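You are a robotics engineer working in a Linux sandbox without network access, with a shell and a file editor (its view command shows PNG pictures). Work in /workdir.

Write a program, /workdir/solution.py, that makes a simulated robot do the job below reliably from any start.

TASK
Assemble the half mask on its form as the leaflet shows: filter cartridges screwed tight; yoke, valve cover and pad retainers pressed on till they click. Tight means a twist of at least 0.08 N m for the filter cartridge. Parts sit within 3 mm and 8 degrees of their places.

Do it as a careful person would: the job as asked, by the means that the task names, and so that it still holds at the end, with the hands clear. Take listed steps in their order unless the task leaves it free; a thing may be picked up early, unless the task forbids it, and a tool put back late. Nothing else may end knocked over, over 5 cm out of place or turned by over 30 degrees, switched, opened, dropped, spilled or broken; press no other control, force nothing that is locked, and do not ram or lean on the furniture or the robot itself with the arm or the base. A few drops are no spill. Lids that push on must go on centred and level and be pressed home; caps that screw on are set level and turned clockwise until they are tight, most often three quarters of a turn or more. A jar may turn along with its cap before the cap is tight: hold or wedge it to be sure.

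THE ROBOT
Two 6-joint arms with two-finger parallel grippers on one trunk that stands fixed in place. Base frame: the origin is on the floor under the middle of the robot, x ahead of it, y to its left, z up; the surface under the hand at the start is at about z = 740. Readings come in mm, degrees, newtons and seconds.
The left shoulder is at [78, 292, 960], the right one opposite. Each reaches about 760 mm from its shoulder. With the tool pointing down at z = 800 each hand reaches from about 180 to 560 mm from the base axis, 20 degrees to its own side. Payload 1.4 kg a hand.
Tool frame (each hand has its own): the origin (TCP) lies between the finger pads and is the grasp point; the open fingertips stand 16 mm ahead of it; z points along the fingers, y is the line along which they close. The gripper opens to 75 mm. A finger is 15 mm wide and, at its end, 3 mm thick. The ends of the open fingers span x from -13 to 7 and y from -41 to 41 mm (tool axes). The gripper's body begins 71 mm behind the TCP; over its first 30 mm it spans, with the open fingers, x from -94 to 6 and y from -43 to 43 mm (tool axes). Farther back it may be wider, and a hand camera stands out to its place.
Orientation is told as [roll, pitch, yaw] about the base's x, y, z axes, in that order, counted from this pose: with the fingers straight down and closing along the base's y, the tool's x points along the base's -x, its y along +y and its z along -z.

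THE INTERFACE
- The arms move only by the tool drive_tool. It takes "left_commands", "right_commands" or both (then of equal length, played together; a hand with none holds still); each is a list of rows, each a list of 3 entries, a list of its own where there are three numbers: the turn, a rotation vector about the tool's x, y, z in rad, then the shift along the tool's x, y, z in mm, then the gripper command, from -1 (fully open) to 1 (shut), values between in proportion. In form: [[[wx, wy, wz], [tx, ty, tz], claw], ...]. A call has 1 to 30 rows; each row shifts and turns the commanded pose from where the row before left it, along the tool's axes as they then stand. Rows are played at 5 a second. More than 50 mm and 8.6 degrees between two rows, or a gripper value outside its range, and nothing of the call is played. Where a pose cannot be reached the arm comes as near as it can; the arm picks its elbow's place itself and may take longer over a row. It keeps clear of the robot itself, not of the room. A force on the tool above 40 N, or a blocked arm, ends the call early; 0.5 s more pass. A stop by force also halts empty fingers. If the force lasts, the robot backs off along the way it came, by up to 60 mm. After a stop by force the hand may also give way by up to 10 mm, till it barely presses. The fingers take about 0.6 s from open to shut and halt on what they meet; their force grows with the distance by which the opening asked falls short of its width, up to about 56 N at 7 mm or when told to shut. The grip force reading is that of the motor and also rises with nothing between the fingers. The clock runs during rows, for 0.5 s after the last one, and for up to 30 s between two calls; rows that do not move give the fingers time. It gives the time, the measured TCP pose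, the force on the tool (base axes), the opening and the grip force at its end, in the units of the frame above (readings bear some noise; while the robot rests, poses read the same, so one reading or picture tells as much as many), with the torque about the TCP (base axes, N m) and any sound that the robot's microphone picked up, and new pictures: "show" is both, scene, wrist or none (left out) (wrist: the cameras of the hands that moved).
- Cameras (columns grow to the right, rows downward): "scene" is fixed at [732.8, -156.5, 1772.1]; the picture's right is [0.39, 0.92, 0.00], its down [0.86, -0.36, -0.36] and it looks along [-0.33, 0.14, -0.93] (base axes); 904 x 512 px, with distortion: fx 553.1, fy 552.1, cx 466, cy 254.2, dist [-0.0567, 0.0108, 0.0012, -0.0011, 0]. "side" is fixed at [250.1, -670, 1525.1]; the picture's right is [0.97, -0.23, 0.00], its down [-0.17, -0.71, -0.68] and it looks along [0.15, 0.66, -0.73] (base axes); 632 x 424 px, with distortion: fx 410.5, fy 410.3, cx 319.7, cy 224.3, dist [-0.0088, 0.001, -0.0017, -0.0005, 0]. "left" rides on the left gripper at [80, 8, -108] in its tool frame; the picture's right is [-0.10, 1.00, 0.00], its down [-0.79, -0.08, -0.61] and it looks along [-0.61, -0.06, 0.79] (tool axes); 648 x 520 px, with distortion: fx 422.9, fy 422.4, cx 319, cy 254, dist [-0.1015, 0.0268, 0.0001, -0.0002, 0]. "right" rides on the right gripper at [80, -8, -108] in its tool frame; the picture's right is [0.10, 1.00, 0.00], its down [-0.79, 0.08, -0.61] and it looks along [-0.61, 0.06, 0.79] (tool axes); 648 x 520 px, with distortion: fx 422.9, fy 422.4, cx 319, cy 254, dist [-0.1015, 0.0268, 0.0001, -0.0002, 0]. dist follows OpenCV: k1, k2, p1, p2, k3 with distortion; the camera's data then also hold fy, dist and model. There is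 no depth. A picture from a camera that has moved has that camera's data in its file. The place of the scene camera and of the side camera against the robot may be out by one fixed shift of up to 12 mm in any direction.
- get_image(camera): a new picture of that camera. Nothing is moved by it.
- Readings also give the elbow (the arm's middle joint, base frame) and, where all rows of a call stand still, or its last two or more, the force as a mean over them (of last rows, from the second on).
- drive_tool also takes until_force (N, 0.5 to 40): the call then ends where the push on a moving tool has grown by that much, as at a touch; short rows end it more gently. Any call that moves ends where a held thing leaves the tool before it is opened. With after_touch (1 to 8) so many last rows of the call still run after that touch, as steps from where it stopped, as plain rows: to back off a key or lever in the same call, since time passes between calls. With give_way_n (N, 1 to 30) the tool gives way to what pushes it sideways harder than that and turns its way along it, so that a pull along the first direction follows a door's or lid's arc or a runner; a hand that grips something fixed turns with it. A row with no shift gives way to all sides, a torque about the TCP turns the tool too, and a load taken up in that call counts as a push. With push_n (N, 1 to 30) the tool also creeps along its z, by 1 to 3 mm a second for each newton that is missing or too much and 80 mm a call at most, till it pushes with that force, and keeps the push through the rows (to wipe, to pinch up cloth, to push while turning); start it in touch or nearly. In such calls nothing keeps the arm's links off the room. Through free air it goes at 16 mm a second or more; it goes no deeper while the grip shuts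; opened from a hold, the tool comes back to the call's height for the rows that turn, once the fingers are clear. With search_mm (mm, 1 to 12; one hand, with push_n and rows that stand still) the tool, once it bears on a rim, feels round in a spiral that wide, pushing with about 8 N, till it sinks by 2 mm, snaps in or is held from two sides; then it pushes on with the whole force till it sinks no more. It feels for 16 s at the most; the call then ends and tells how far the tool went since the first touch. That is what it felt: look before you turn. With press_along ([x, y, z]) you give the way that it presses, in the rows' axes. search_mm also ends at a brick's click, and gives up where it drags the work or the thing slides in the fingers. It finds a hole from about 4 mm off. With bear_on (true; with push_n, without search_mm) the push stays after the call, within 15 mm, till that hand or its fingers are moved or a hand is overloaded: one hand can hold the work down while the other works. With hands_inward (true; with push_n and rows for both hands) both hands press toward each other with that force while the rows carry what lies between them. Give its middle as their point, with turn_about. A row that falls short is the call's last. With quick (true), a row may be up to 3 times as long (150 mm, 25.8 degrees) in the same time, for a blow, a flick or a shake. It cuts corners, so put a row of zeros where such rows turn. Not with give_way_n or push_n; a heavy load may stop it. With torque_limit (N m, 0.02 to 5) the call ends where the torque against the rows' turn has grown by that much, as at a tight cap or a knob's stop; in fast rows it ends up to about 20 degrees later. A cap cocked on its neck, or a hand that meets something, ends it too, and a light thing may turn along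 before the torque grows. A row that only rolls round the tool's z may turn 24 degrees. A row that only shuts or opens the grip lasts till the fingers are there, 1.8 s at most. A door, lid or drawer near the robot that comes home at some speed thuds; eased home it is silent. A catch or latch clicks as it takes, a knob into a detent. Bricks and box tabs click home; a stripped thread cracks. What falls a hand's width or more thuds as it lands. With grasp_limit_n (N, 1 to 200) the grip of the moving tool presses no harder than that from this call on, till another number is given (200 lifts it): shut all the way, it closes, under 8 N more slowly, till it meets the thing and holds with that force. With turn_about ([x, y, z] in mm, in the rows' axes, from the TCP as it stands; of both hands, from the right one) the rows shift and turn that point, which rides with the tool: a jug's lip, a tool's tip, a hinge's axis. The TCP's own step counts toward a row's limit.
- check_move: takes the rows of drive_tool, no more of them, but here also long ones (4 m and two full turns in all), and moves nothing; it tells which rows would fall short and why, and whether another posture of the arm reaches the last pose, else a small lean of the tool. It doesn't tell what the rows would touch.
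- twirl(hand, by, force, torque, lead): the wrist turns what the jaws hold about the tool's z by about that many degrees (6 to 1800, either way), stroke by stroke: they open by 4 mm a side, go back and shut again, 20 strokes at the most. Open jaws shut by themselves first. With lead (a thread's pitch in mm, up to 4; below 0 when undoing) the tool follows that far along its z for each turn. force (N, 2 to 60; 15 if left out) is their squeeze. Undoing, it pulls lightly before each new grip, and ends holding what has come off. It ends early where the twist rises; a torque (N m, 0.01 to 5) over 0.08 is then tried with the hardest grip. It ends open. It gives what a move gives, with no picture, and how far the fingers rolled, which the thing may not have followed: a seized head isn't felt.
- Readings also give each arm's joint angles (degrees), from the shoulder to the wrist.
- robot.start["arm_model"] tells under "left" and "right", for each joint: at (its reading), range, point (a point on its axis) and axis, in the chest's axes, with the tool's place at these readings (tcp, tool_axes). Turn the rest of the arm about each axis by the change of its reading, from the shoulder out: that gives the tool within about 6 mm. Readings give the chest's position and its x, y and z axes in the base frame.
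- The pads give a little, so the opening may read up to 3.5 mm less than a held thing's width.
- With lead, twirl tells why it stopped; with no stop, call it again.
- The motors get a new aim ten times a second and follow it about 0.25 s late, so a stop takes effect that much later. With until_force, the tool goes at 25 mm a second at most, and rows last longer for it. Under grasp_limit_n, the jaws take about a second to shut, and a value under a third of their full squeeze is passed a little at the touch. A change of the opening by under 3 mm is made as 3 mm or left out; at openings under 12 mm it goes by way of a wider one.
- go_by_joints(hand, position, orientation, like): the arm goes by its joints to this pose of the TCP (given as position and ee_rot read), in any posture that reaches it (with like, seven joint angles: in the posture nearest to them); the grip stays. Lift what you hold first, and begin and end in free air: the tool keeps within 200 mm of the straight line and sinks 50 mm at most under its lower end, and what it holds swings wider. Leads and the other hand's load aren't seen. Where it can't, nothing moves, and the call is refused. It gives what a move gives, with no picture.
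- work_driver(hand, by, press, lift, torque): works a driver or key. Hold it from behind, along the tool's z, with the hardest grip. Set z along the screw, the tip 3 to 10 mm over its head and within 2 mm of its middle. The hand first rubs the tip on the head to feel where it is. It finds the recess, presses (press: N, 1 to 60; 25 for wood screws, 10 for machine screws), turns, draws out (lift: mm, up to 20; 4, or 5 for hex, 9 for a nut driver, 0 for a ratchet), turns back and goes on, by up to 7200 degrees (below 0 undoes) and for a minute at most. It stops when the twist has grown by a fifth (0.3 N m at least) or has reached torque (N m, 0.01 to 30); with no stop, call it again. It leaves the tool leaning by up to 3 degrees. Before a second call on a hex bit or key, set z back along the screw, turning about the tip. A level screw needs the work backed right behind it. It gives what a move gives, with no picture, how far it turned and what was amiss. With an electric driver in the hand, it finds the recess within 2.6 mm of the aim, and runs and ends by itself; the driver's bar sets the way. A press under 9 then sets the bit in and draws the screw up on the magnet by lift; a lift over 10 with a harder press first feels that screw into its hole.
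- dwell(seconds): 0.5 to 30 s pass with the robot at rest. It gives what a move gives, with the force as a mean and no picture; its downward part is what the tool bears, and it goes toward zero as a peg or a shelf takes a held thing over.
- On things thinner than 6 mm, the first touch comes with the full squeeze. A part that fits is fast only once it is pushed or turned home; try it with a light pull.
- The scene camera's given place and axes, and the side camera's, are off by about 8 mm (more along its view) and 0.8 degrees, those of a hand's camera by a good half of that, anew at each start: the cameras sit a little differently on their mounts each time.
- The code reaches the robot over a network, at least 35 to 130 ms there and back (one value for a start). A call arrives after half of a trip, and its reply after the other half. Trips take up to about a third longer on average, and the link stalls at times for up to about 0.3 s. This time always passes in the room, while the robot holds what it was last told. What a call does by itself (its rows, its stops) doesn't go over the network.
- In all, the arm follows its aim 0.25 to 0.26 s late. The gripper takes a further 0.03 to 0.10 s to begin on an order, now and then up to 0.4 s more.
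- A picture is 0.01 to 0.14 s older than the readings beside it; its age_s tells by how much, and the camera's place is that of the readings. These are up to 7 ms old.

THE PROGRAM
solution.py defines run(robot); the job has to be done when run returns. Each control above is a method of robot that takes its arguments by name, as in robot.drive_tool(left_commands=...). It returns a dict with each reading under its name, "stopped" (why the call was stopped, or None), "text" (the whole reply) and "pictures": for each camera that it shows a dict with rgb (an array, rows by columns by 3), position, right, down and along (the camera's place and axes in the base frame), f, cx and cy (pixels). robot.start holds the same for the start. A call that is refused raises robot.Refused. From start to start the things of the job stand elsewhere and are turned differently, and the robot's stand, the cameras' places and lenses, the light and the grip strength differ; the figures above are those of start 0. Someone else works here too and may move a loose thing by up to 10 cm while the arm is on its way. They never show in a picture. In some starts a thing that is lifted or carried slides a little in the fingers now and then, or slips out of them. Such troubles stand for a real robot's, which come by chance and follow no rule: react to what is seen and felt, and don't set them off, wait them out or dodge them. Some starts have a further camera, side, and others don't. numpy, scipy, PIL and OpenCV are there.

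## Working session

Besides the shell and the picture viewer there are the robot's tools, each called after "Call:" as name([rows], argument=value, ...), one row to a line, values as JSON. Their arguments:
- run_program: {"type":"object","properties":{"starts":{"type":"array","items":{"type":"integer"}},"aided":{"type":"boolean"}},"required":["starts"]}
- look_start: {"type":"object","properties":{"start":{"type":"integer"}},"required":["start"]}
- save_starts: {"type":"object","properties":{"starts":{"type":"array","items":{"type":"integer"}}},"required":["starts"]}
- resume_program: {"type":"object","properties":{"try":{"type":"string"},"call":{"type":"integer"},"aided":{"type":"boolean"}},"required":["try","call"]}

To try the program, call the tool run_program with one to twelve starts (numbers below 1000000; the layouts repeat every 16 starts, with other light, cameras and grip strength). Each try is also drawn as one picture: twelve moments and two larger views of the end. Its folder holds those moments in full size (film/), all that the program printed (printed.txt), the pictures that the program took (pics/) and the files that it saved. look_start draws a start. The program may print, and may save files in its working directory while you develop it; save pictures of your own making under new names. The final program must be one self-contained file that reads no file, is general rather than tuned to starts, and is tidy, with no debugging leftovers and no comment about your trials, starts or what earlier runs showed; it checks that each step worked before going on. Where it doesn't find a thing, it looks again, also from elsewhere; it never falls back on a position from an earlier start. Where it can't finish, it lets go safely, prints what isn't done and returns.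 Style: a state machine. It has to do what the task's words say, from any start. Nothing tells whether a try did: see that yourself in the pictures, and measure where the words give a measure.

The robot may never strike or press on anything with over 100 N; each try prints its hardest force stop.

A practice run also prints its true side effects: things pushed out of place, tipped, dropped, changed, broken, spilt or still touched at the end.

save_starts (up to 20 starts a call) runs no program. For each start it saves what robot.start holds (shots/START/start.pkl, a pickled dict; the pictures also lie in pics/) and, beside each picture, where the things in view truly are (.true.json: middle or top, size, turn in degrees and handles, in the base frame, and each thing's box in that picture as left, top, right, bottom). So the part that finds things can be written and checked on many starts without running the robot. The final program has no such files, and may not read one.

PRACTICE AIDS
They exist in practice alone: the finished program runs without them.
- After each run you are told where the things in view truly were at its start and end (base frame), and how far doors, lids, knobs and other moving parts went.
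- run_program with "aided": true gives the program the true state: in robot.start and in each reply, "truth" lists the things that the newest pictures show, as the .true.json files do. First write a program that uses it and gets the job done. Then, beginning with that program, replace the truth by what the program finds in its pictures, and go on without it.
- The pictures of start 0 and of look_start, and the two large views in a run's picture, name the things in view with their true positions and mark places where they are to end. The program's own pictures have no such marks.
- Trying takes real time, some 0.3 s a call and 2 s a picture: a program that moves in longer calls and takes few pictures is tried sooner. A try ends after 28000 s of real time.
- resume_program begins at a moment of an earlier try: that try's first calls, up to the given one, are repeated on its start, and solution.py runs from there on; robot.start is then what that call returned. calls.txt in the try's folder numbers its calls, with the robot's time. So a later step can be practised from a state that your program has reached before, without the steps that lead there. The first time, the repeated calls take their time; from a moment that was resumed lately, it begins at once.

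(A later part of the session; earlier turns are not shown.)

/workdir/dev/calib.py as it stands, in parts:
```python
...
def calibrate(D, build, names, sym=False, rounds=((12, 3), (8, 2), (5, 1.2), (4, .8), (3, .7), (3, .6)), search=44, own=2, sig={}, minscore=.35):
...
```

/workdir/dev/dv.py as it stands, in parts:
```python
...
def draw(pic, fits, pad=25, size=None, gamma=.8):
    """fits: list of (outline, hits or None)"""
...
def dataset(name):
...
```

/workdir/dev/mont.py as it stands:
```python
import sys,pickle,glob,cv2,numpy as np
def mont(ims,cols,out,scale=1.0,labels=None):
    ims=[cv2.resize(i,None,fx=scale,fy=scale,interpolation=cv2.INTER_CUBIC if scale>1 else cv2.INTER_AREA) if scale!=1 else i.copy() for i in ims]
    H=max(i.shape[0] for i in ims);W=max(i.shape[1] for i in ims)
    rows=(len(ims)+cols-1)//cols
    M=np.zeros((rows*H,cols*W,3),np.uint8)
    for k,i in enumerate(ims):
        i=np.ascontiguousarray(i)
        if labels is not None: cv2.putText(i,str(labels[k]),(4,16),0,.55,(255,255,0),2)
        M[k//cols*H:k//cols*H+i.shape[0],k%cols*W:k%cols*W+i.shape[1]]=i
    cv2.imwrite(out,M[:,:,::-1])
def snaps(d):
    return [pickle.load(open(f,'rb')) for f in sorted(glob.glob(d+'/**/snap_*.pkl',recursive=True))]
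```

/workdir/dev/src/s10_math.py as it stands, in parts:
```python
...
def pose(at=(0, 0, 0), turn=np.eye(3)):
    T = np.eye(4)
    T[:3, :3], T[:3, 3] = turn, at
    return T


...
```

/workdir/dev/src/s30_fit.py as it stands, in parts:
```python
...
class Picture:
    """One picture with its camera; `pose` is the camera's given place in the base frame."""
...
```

View /workdir/tmp/m0.png

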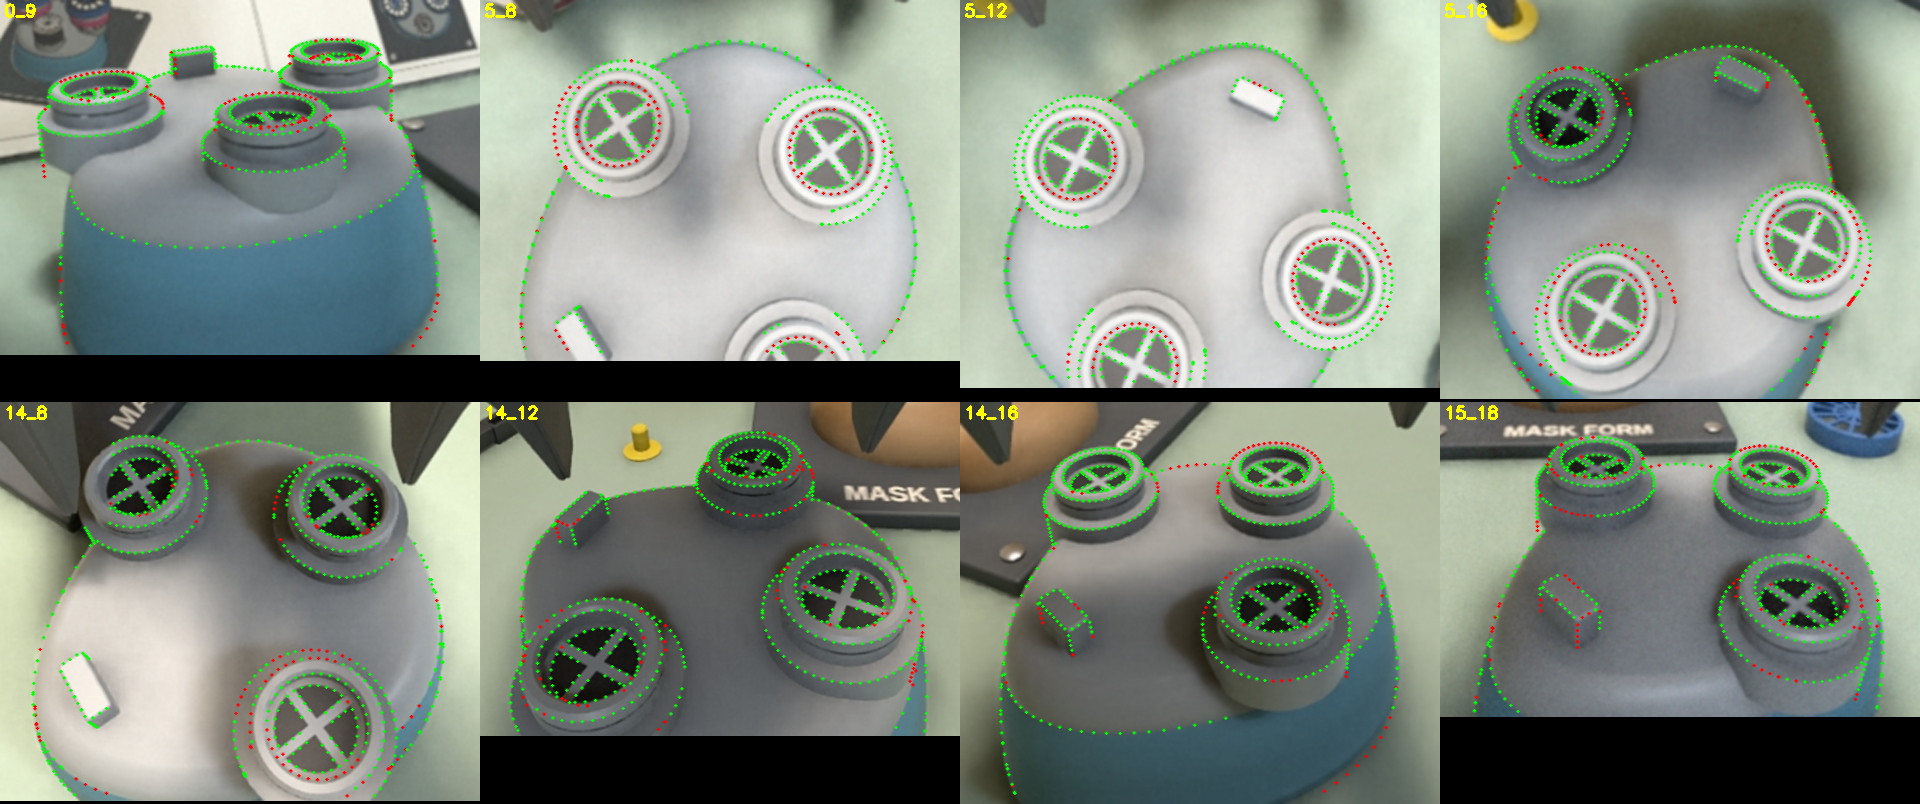

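View /workdir/tmp/m1.png

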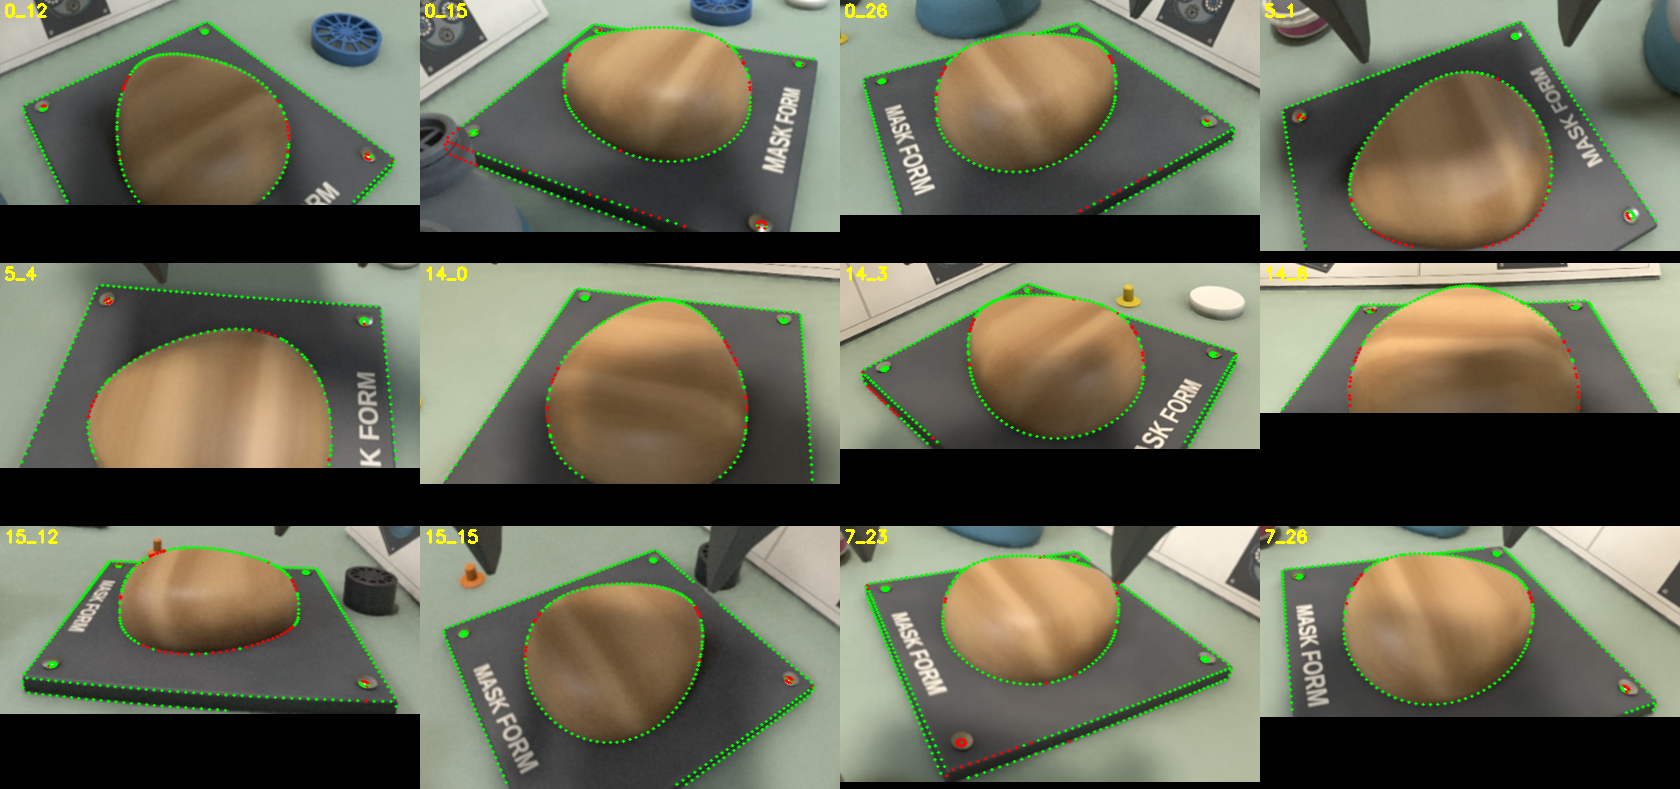

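```bash
cd /workdir/dev; cat > t2.py <<'EOF'
from calib import *
for k in 'ro ri rb rd lw lt lx b'.split(): P[k]*=1.01
P.update(px=2., py=40., ox=-40., ztu=67., k2=0.)
D = dataset('mask facepiece')
calibrate(D, facepiece, 'a ex lx ro ri rb zs zb rd lw lt lz cw b k s1 z1 s1b zd n1 n2'.split(), rounds=((4,.8),(4,.8),(3,.7),(3,.6)), sig={'ro':.3,'ri':.3})
old=json.load(open('P.json')); old.update(px=2., py=40., ox=-40., ztu=67., k2=0.); json.dump(old,open('P.json','w'))
EOF
cat > t3.py <<'EOF'
from calib import *
out=[]
def go(names, build, pars, k=6, **kw):
    D=[]
    for n in names: D+=dataset(n)
    print(names[0]); calibrate(D, build, pars.split(), rounds=((5, 1.2), (4, .8), (3, .7), (3, .6)), **kw)
    D=[d for d in D if d['f'].count]; D=D[::max(1,len(D)//k)][:k]
    out.extend((draw(d['pic'], [(d['f'].outline, d['f'].hits)], size=310, pad=12), d['id']) for d in D)
go(['inlet valve'], valve, 'vt vs vh', sym=True)
go(['valve cover'], cover, 'chh', sym=True)
go(['dust pad'], pad, 'ph', sym=True)
go(['pad retainer'], retainer, 'rh', sym=True)
mont([o[0] for o in out], 6, '../tmp/m1.png', labels=[o[1] for o in out]); out.clear()
go(['filter cartridge'], cartridge, 'kri kd kdz kb0 kb1 kz0 ks kbr', sym=True, k=12)
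go(['strap yoke'], yoke, 'yw ye ybw yb0 yb1 yfl yfw ysl ysw yes yew yeh', k=12)
mont([o[0] for o in out], 6, '../tmp/m2.png', labels=[o[1] for o in out]); out.clear()
EOF
(time python t2.py) > ../tmp/o2.txt 2>&1 &
sleep 1; (time python t3.py) > ../tmp/o3.txt 2>&1; wait; cat ../tmp/o2.txt ../tmp/o3.txt
```

```text
a=67.29(0.06) ex=0.03(0.04) lx=41.03(0.03) ro=15.36(0.01) ri=11.25(0.01) rb=18.98(0.01) zs=62.78(0.02) zb=58.63(0.03) rd=9.48(0.01) lw=7.73(0.04) lt=3.26(0.03) lz=62.10(0.05) cw=1.24(0.01) b=57.16(0.05) k=0.26(0.00) s1=0.97(0.00) z1=41.12(0.05) s1b=0.89(0.00) zd=55.35(0.51) n1=6.71(0.76) n2=1.74(0.08)
scores [0.81 0.75 0.79 0.75 0.73 0.73 0.81 0.75 0.79 0.77 0.79 0.75 0.69 0.74 0.8  0.82 0.82 0.79 0.84 0.79 0.84 0.82 0.85 0.83 0.82 0.84 0.8  0.84 0.77 0.47 0.74 0.81 0.83 0.78 0.79 0.75 0.75 0.68 0.81
 0.78 0.79 0.72 0.78 0.81 0.77 0.79 0.79 0.81 0.83 0.78 0.83 0.75]
{'band': 0.87, 'bossi': 0.81, 'bosso': 0.8, 'bosswi': 0.76, 'bosswo': 0.75, 'crossi': 0.88, 'crosso': 0.9, 'disci': 0.82, 'disco': 0.83, 'dome': 0.79, 'foot': 0.23, 'inneri': 0.77, 'innero': 0.77, 'lug001': 0.73, 'lug011': 0.76, 'lug110': 0.84, 'lug111': 0.71, 'lug200': 0.79, 'lug201': 0.8, 'lug210': 0.79, 'lug211': 0.78, 'necki': 0.62, 'necko': 0.63, 'outeri': 0.77, 'outero': 0.74, 'skirt': 0.73}

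real	1m1.315s
user	1m0.501s
sys	0m0.839s
inlet valve
vt=0.65(0.18) vs=4.61(0.06) vh=14.77(0.25)
scores [0.71 0.89 0.93 0.94 0.73 0.71 0.84 0.85 0.73 0.7  0.73 0.82 0.69 0.32]
{'b': 0.96, 't': 0.93, 'top': 0.64, 'w': 0.26}
valve cover
chh=24.91(0.13)
scores [0.91 0.93 0.83 0.86 0.95 0.55 0.86 0.9  0.78 0.99 0.92]
{'b': 0.93, 't': 0.8, 'w': 0.84}
dust pad
ph=5.45(0.16)
scores [0.94 0.79 0.95 0.71 0.85 0.83 0.71 0.82 0.81 0.85]
{'b': 0.75, 't': 0.83, 'w': 0.82}
pad retainer
rh=13.26(0.11)
scores [0.98 0.17 0.16 0.93 0.93 0.97 0.9  0.89 0.99 0.97 0.9  0.92 0.95 0.82 0.92]
{'b': 0.73, 't': 0.83, 'w': 0.75}
filter cartridge
kri=22.99(0.03) kd=20.99(0.03) kdz=31.86(0.06) kb0=12.47(0.10) kb1=23.23(0.09) kz0=10.26(0.12) ks=18.10(0.16) kbr=26.26(0.07)
scores [0.78 0.86 0.84 0.8  0.49 0.83 0.8  0.8  0.78 0.74 0.82 0.81 0.81 0.86 0.82 0.8  0.76 0.71 0.81]
{'band0': 0.88, 'band1': 0.97, 'bandw': 0.89, 'disc': 0.9, 'foot': 0.86, 'inner': 0.82, 'outer': 0.62, 'socket': 0.58, 'socketw': 0.32}
strap yoke
yw=9.85(0.04) ye=9.94(0.05) ybw=5.71(0.03) yb0=2.69(0.08) yb1=12.00(0.06) yfl=12.14(0.05) yfw=7.31(0.03) ysl=8.42(0.07) ysw=3.71(0.05) yes=1.94(0.04) yew=6.92(0.07) yeh=12.15(0.05)
scores [0.82 0.76 0.51 0.72 0.75 0.66 0.25 0.3  0.21 0.81 0.74 0.76 0.78 0.77 0.81 0.73 0.64 0.83 0.73 0.74 0.74 0.73 0.73 0.69]
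{'bar-1-1': 0.47, 'bar-11': 0.74, 'bar1-1': 0.69, 'bar11': 0.68, 'e-1000': 0.47, 'e-1001': 0.89, 'e-1010': 0.46, 'e-1011': 0.76, 'e-1100': 0.38, 'e-1101': 0.42, 'e-1110': 0.85, 'e-1111': 0.69, 'e-1200': 0.61, 'e-1201': 0.85, 'e-1210': 0.8, 'e-1211': 0.76, 'e-1h0': 0.79, 'e-1h1': 0.77, 'e1000': 0.29, 'e1001': 0.8, 'e1010': 0.48, 'e1011': 0.73, 'e1100': 0.41, 'e1101': 0.49, 'e1110': 0.55, 'e1111': 0.74, 'e1200': 0.68, 'e1201': 0.61, 'e1210': 0.67, 'e1211': 0.67, 'e1h0': 0.71, 'e1h1': 0.73, 'f000': 0.54, 'f001': 0.81, 'f010': 0.8, 'f011': 0.75, 'f100': 0.36, 'f101': 0.56, 'f110': 0.51, 'f111': 0.53, 'f200': 0.48, 'f201': 0.48, 'f210': 0.43, 'f211': 0.64, 'fh0': 0.55, 'fh1': 0.56}

real	0m28.850s
user	0m27.909s
sys	0m1.019s
```

View /workdir/tmp/m1.png

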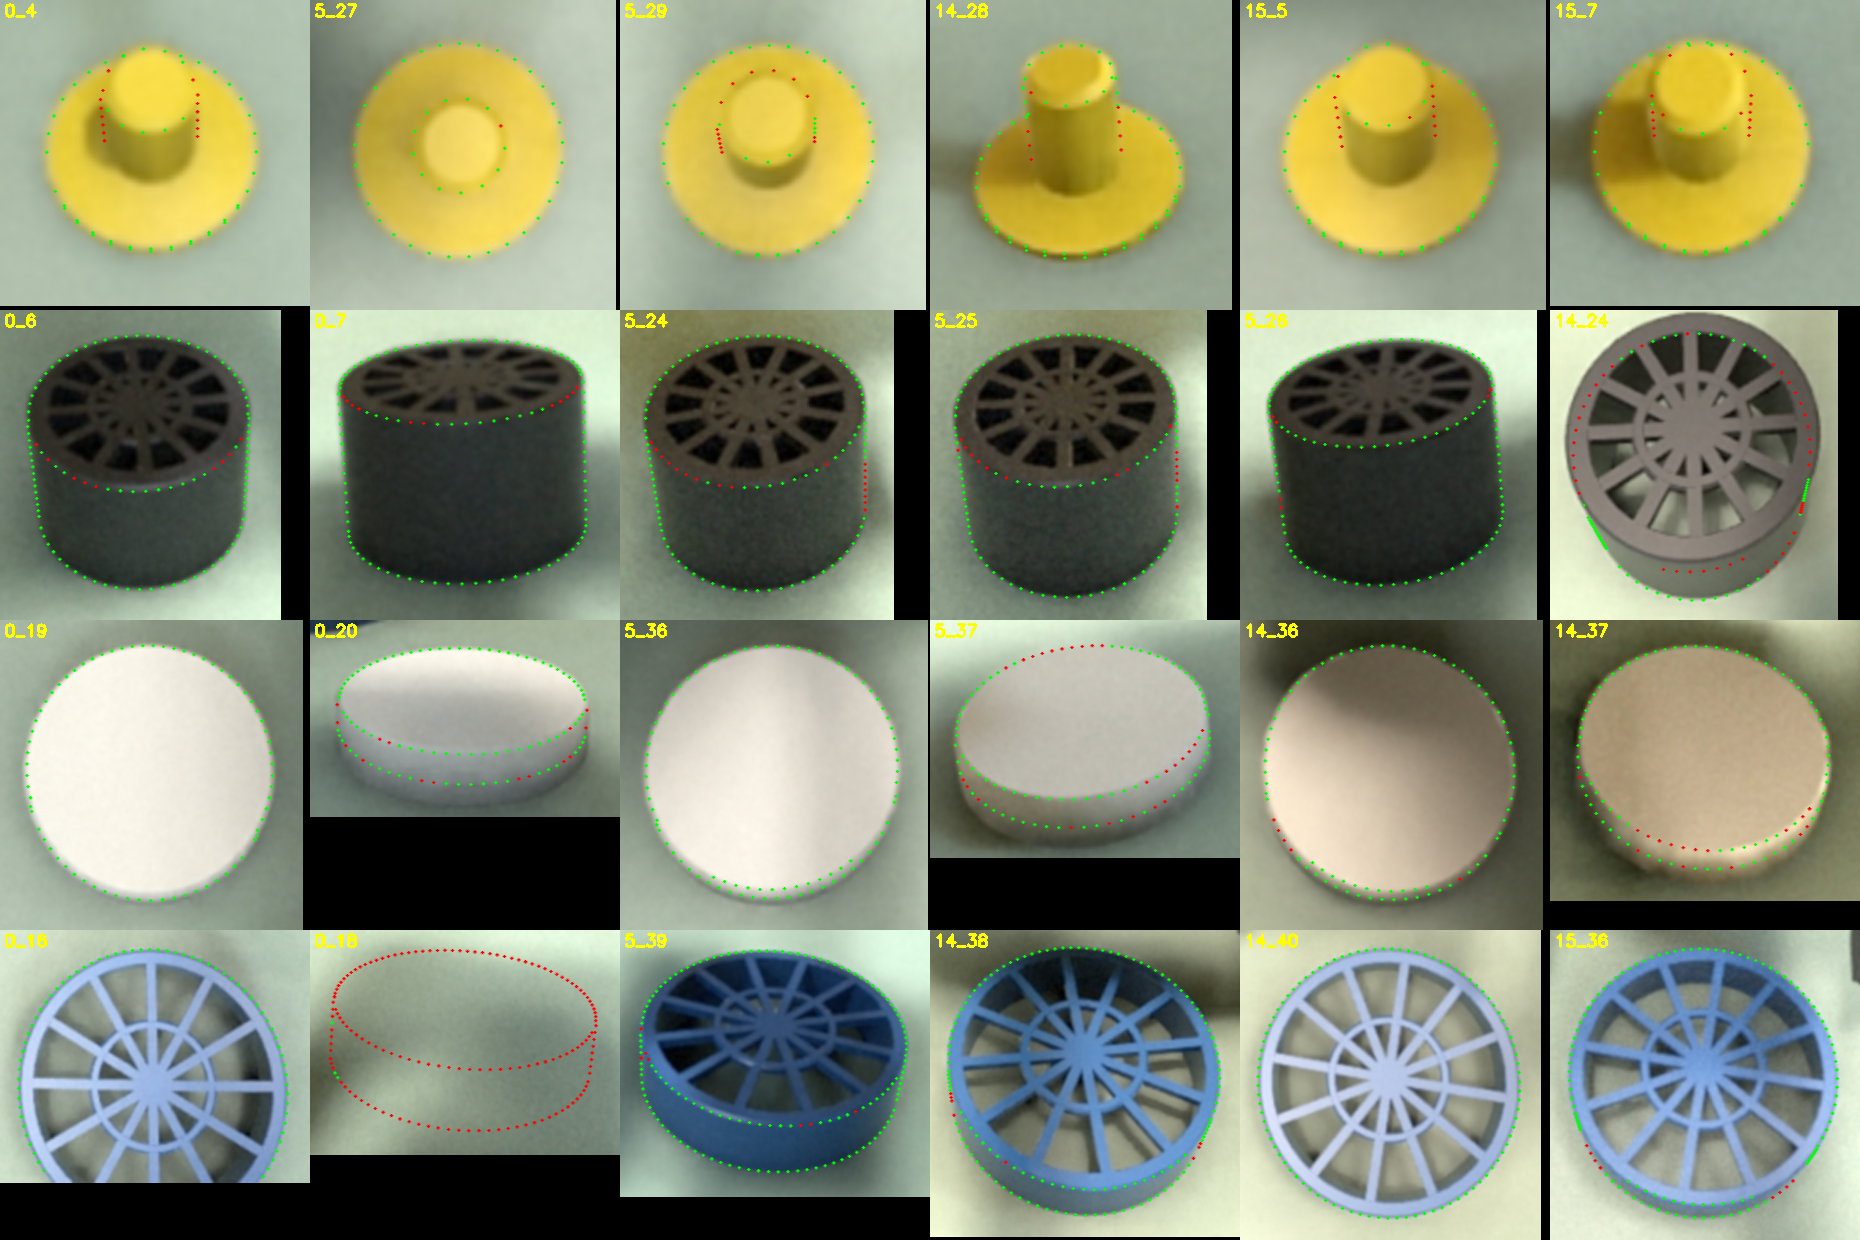

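View /workdir/tmp/m2.png

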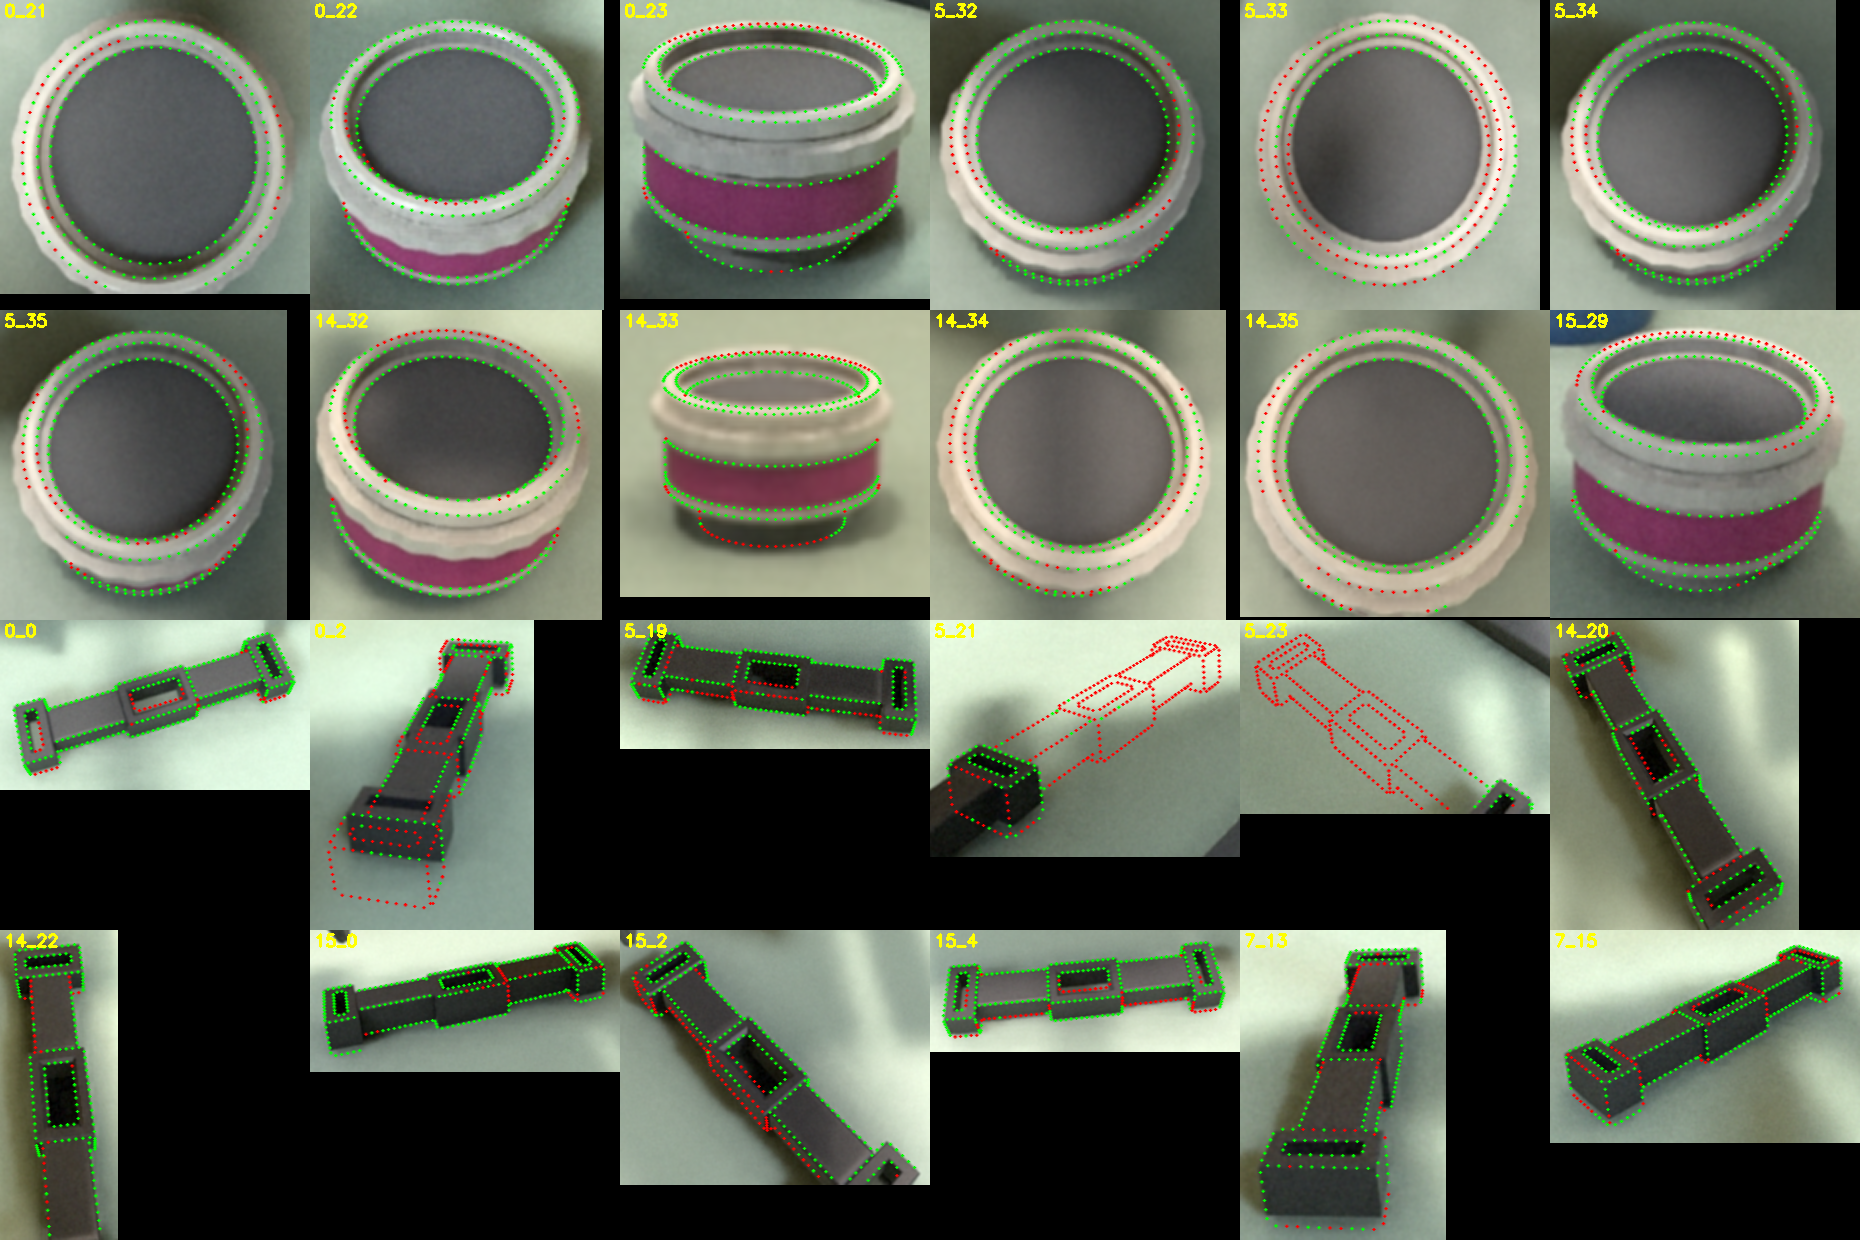

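```bash
cd /workdir/dev; python - <<'EOF'
import json,pickle
P=json.load(open('P.json')); P.update(vs=4.,vh=16.,vt=1.0,ph=10.,rh=13.5,ye0=2.5,yb0=2.5,yeh=12.,yb1=12.,sr=5.,a=67.2,ex=0.); json.dump(P,open('P.json','w')); print(P)
print(json.dumps(json.load(open('/workdir/shots/0/pics/000_scene.true.json')))[:1500])
s=pickle.load(open('/workdir/shots/0/start.pkl','rb')); print([k for k in s]); print({k:v for k,v in s['pictures']['left'].items() if k!='rgb'}); print(s['arm_model']['left'])
EOF
ls /workdir/runs/008_start5; sed -n 1,12p /workdir/runs/008_start5/calls.txt | cut -c1-250
```

```text
{'px': 2.0, 'py': 40.0, 'ox': -40.0, 'lx': 41.029, 'ro': 15.356, 'ri': 11.247, 'rb': 18.98, 'zs': 62.781, 'zb': 58.634, 'rd': 9.478, 'lw': 7.728, 'lt': 3.261, 'lz': 62.097, 'cw': 1.243, 'ztu': 67.0, 'b': 57.158, 'k': 0.257, 'k2': 0.0, 's1': 0.972, 'z1': 41.121, 's1b': 0.889, 'zd': 55.355, 'n1': 6.709, 'n2': 1.743, 'fa': 61.758, 'fb': 51.401, 'fk': 0.259, 'fx': 0.624, 'fh': 35.531, 'fn1': 5.083, 'fn2': 2.748, 'hx': 94.757, 'hy': 84.985, 'th': 9.309, 'sr': 5.0, 'sy': 72.933, 'vt': 1.0, 'vs': 4.0, 'vh': 16.0, 'chh': 24.914, 'ph': 10.0, 'rh': 13.5, 'kri': 22.994, 'kd': 20.994, 'kdz': 31.859, 'kb0': 12.467, 'kb1': 23.234, 'kz0': 10.261, 'ks': 18.098, 'kbr': 26.258, 'yw': 9.851, 'ye': 9.939, 'ybw': 5.715, 'yb0': 2.5, 'yb1': 12.0, 'yfl': 12.143, 'yfw': 7.308, 'ysl': 8.421, 'ysw': 3.706, 'yes': 1.941, 'yew': 6.917, 'yeh': 12.0, 'a': 67.2, 'ex': 0.0, 'ye0': 2.5}
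{"time_s": 0.0, "things": [{"name": "mask facepiece", "centre": [589.0, 153.0, 773.0], "size": [118.0, 133.0, 67.0], "yaw": -89.0, "tilt": 0, "foot_top_z": [740.0, 807.0], "box": [556, 295, 626, 364]}, {"name": "inlet valve", "centre": [447.0, 154.0, 748.0], "size": [21.0, 21.0, 16.0], "yaw": 134.0, "tilt": 0, "foot_top_z": [740.0, 756.0], "box": [551, 263, 561, 272]}, {"name": "inlet valve", "centre": [475.0, 327.0, 748.0], "size": [21.0, 21.0, 16.0], "yaw": -105.0, "tilt": 0, "foot_top_z": [740.0, 756.0], "box": [633, 242, 643, 253]}, {"name": "outlet valve", "centre": [601.0, 334.0, 748.0], "size": [21.0, 21.0, 16.0], "yaw": -16.0, "tilt": 0, "foot_top_z": [740.0, 756.0], "box": [668, 295, 679, 305]}, {"name": "dust pad", "centre": [479.0, -238.0, 745.0], "size": [44.0, 44.0, 10.0], "yaw": -161.0, "tilt": 0, "foot_top_z": [740.0, 750.0], "box": [366, 349, 391, 373]}, {"name": "dust pad", "centre": [655.0, -242.0, 745.0], "size": [44.0, 44.0, 10.0], "yaw": -25.0, "tilt": 0, "foot_top_z": [740.0, 750.0], "box": [399, 438, 424, 464]}, {"name": "valve cover", "centre": [478.0, 404.0, 752.0], "size": [38.0, 38.0, 25.0], "yaw": -105.0, "tilt": 0, "foot_top_z": [740.0, 765.0], "box": [661, 222, 684, 243]}, {"name": "strap yoke", "centre": [436.0, 254.0, 746.0], "size": [92.0, 20.0, 12.0], "yaw": 157.0, "tilt": 0, "foot_top_z": [740.0, 752.0], "box": [591, 222, 606, 265]}, {"name": "filter cartridge", "centre": [302.0, 35.0, 758.0], "size": [58.0, 58.0, 36.0], "yaw": 129.0, "tilt"
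['stopped', 'text', 't', 'left_position', 'left_ee_rot', 'left_force', 'left_wrist_torque', 'left_grip_width', 'left_finger_force', 'left_joint angles', 'left_elbow', 'right_position', 'right_ee_rot', 'right_force', 'right_wrist_torque', 'right_grip_width', 'right_finger_force', 'right_joint angles', 'right_elbow', 'chest position', 'chest axes', 'pictures', 'arm_model']
{'position': array([ 201.4,  187.9, 1140. ]), 'right': array([0.1003, 0.995 , 0.0028]), 'down': array([ 0.7849, -0.0809,  0.6142]), 'along': array([ 0.6114, -0.0595, -0.7891]), 'f': 422.9, 'cx': 319.0, 'cy': 254.0, 'fy': 422.4, 'dist': array([-1.015e-01,  2.680e-02,  1.000e-04, -2.000e-04,  0.000e+00]), 'model': 'radial', 'age_s': 0.034}
{'at': [24.43, 5.2, 0.0, 87.04, 87.68, 90.23, 24.23], 'range': [[-148.0, 173.0], [-88.0, 118.0], [0.0, 0.0], [2.0, 175.0], [-88.0, 88.0], [2.0, 178.0], [-118.0, 118.0]], 'point': [[60.0, 300.0, -40.9], [78.2, 291.7, 0.0], [78.2, 291.7, 0.0], [100.0, 281.8, 262.9], [325.0, 179.6, 313.3], [361.1, 163.2, 239.4], [325.2, 179.7, 204.0]], 'axis': [[0.0, 0.0, -1.0], [0.4136, 0.9105, 0.0], [0.0, 0.0, 0.0], [0.4136, 0.9105, 0.0], [0.4136, 0.9105, 0.0], [0.9105, -0.4136, 0.0014], [-0.0029, -0.0031, 1.0]], 'slides': [False, False, False, False, False, False, False], 'tcp': [281.6, 180.2, 72.9], 'tool_axes': [[-1.0, 0.0036, -0.0029], [0.0036, 1.0, 0.0031], [0.0029, 0.0031, -1.0]]}
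calls.txt
film
film.png
pics
printed.txt
snap_000.pkl
snap_001.pkl
snap_002.pkl
snap_003.pkl
snap_004.pkl
snap_005.pkl
snap_006.pkl
snap_007.pkl
snap_008.pkl
snap_009.pkl
snap_010.pkl
snap_011.pkl
snap_012.pkl
snap_013.pkl
snap_014.pkl
snap_015.pkl
snap_016.pkl
snap_017.pkl
snap_018.pkl
snap_019.pkl
snap_020.pkl
snap_021.pkl
snap_022.pkl
snap_023.pkl
snap_024.pkl
snap_025.pkl
snap_026.pkl
snap_027.pkl
snap_028.pkl
snap_029.pkl
snap_030.pkl
snap_031.pkl
snap_032.pkl
snap_033.pkl
snap_034.pkl
snap_035.pkl
snap_036.pkl
snap_037.pkl
snap_038.pkl
snap_039.pkl
snap_040.pkl
solution.py
1 1.1 s drive_tool
2 2.1 s drive_tool
3 3.0 s drive_tool
4 5.4 s drive_tool
5 6.3 s drive_tool
6 6.4 s get_image
7 7.3 s drive_tool
8 10.3 s drive_tool
9 11.2 s drive_tool
10 11.3 s get_image
11 12.3 s drive_tool
12 16.8 s drive_tool
```

```bash
cd /workdir/dev; python - <<'EOF'
from dv import *
S=snaps('/workdir/runs/006_start0'); print([(i,s['tag'],s['cam']) for i,s in enumerate(S)])
C=[s for s in S if s['tag']=='claw']
mont([s['pictures'][s['cam']]['rgb'][::-1,::-1] for s in C[::2]],3,'../tmp/m0.png',labels=['%s %.1f'%(s['cam'],s['reading'][s['cam']+'_grip_width']) for s in C[::2]])
EOF
```

```text
[(0, 'hand0', 'right'), (1, 'hand', 'scene'), (2, 'hand0', 'right'), (3, 'hand-90', 'right'), (4, 'hand', 'scene'), (5, 'hand-90', 'right'), (6, 'hand-90', 'right'), (7, 'hand', 'scene'), (8, 'hand-90', 'right'), (9, 'hand-135', 'right'), (10, 'hand', 'scene'), (11, 'hand-135', 'right'), (12, 'claw', 'left'), (13, 'claw', 'left'), (14, 'claw', 'left'), (15, 'claw', 'left'), (16, 'claw', 'left'), (17, 'claw', 'left'), (18, 'claw', 'right'), (19, 'claw', 'right'), (20, 'claw', 'right'), (21, 'claw', 'right'), (22, 'claw', 'right'), (23, 'claw', 'right')]
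```

View /workdir/tmp/m0.png

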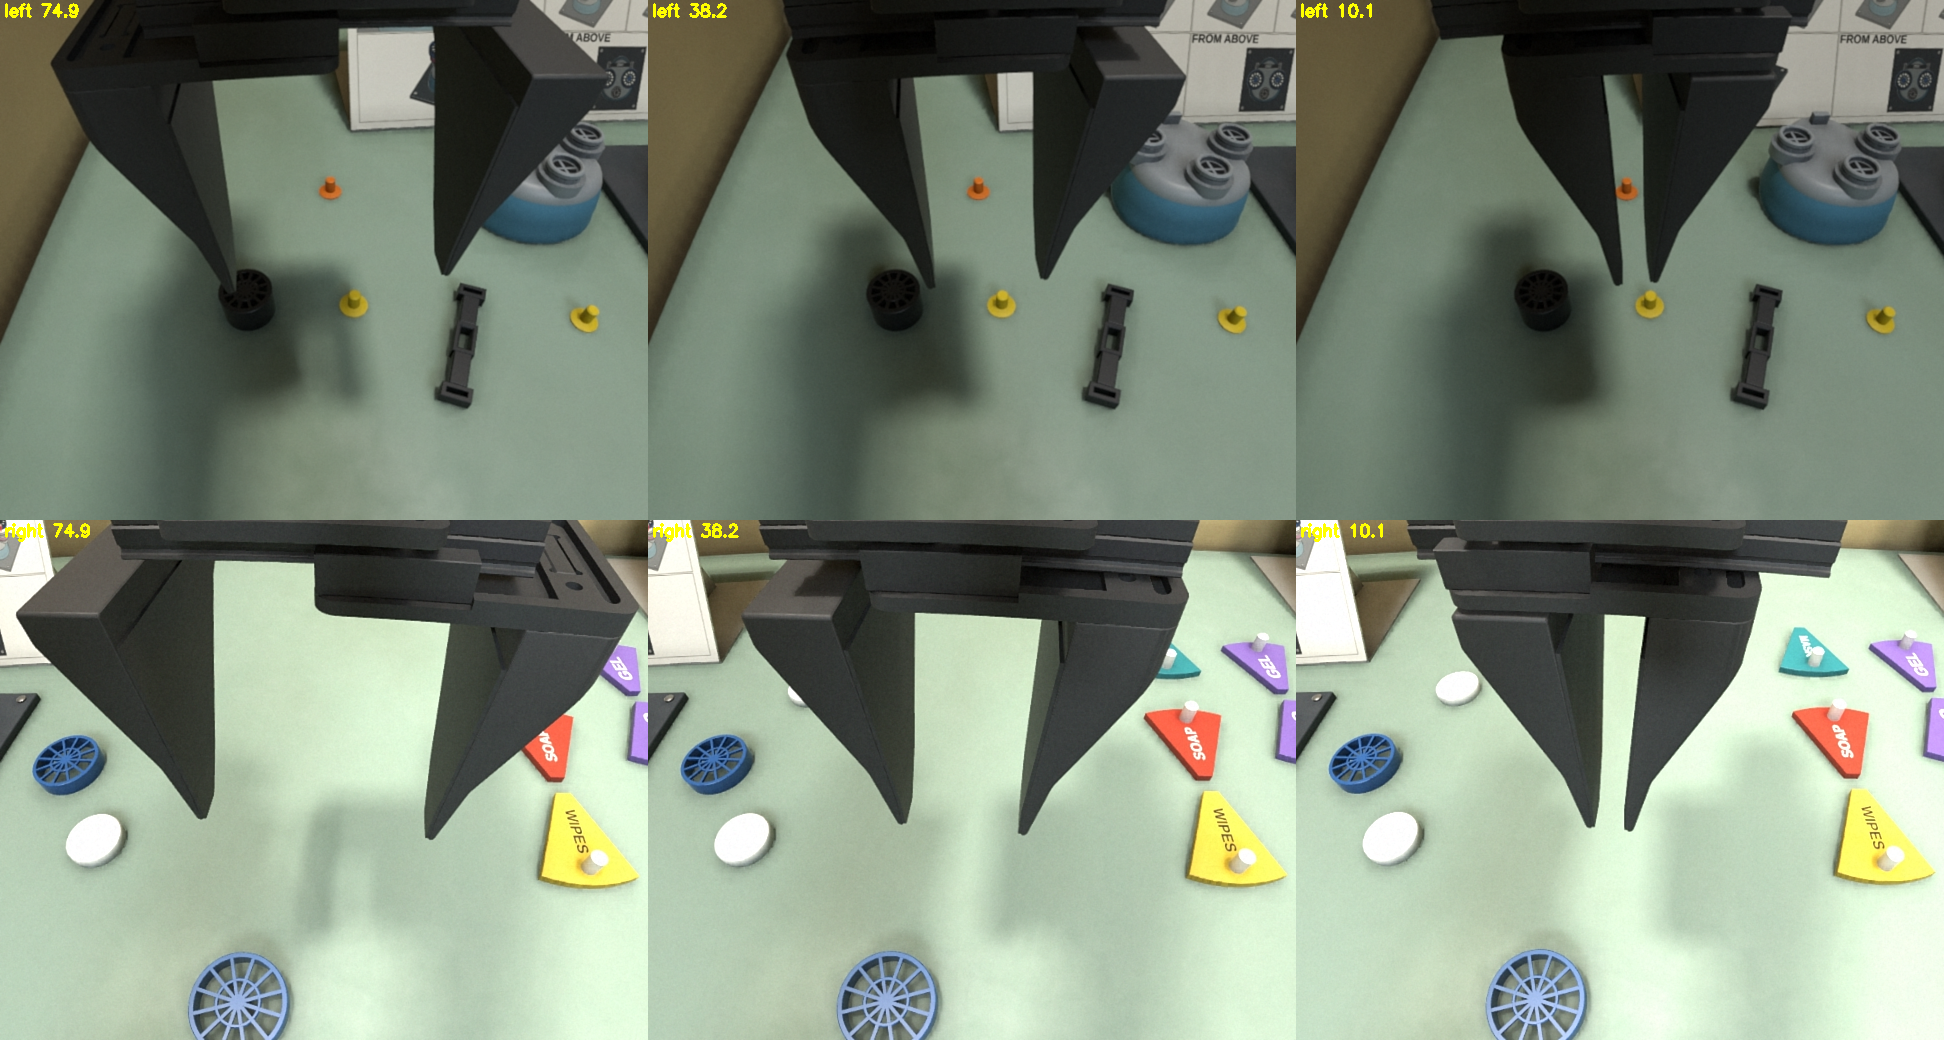

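```bash
cd /workdir/dev; python - <<'EOF'
from dv import *
S=snaps('/workdir/runs/006_start0')
def g(im): return (255*(im/255.)**.55).astype(np.uint8)
a=g(S[18]['pictures']['right']['rgb'])[::-1,::-1][:340]; b=g(S[23]['pictures']['right']['rgb'])[::-1,::-1][:340]
mont([a,b],1,'../tmp/m0.png',scale=2.4)
s=S[18]; pic=Picture(s['pictures']['right']); r=s['reading']
T=pose(r['right_position'],Rotation.from_euler('xyz',r['right_ee_rot'],degrees=True).as_matrix()@DOWN)
print(inv(T)@pic.pose)
for st in range(16):
    r=pickle.load(open('/workdir/shots/%d/start.pkl'%st,'rb'))
    for h in ('left','right'):
        T=pose(r[h+'_position'],Rotation.from_euler('xyz',r[h+'_ee_rot'],degrees=True).as_matrix()@DOWN); pic=Picture(r['pictures'][h]); M=inv(T)@pic.pose
        print(st,h[0],M[:3,3].round(1),M[:3,2].round(3),pic.focal,pic.centre,pic.size,pic.dist[:2], end=' | ' if h=='left' else '\n') if st<6 else None
EOF
```

```text
[[   0.1    -0.79   -0.61   79.52]
 [   1.      0.08    0.06   -7.87]
 [  -0.     -0.61    0.79 -107.57]
 [   0.      0.      0.      1.  ]]
0 l [  79.9    7.8 -107.3] [-0.61 -0.06  0.79] [422.9 422.4] [319. 254.] [648 520] [-0.1   0.03] | 0 r [  79.4   -8.  -107.6] [-0.61  0.06  0.79] [422.9 422.4] [319. 254.] [648 520] [-0.1   0.03]
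1 l [  80.     8.1 -107.2] [-0.61 -0.06  0.79] [422.9 422.4] [319. 254.] [648 520] [-0.1   0.03] | 1 r [  79.3   -8.  -107.7] [-0.61  0.06  0.79] [422.9 422.4] [319. 254.] [648 520] [-0.1   0.03]
2 l [  79.5    7.5 -107.2] [-0.61 -0.06  0.79] [422.9 422.4] [319. 254.] [648 520] [-0.1   0.03] | 2 r [  77.7   -7.1 -104.6] [-0.61  0.06  0.79] [422.9 422.4] [319. 254.] [648 520] [-0.1   0.03]
3 l [  80.2    8.  -107.1] [-0.61 -0.06  0.79] [422.9 422.4] [319. 254.] [648 520] [-0.1   0.03] | 3 r [  80.5   -7.9 -107.3] [-0.61  0.06  0.79] [422.9 422.4] [319. 254.] [648 520] [-0.1   0.03]
4 l [  79.7    7.6 -106.9] [-0.61 -0.06  0.79] [422.9 422.4] [319. 254.] [648 520] [-0.1   0.03] | 4 r [  80.2   -7.4 -107.6] [-0.61  0.06  0.79] [422.9 422.4] [319. 254.] [648 520] [-0.1   0.03]
5 l [  79.8    8.1 -107.5] [-0.61 -0.06  0.79] [422.9 422.4] [319. 254.] [648 520] [-0.1   0.03] | 5 r [  79.4   -7.8 -107.5] [-0.61  0.06  0.79] [422.9 422.4] [319. 254.] [648 520] [-0.1   0.03]
```

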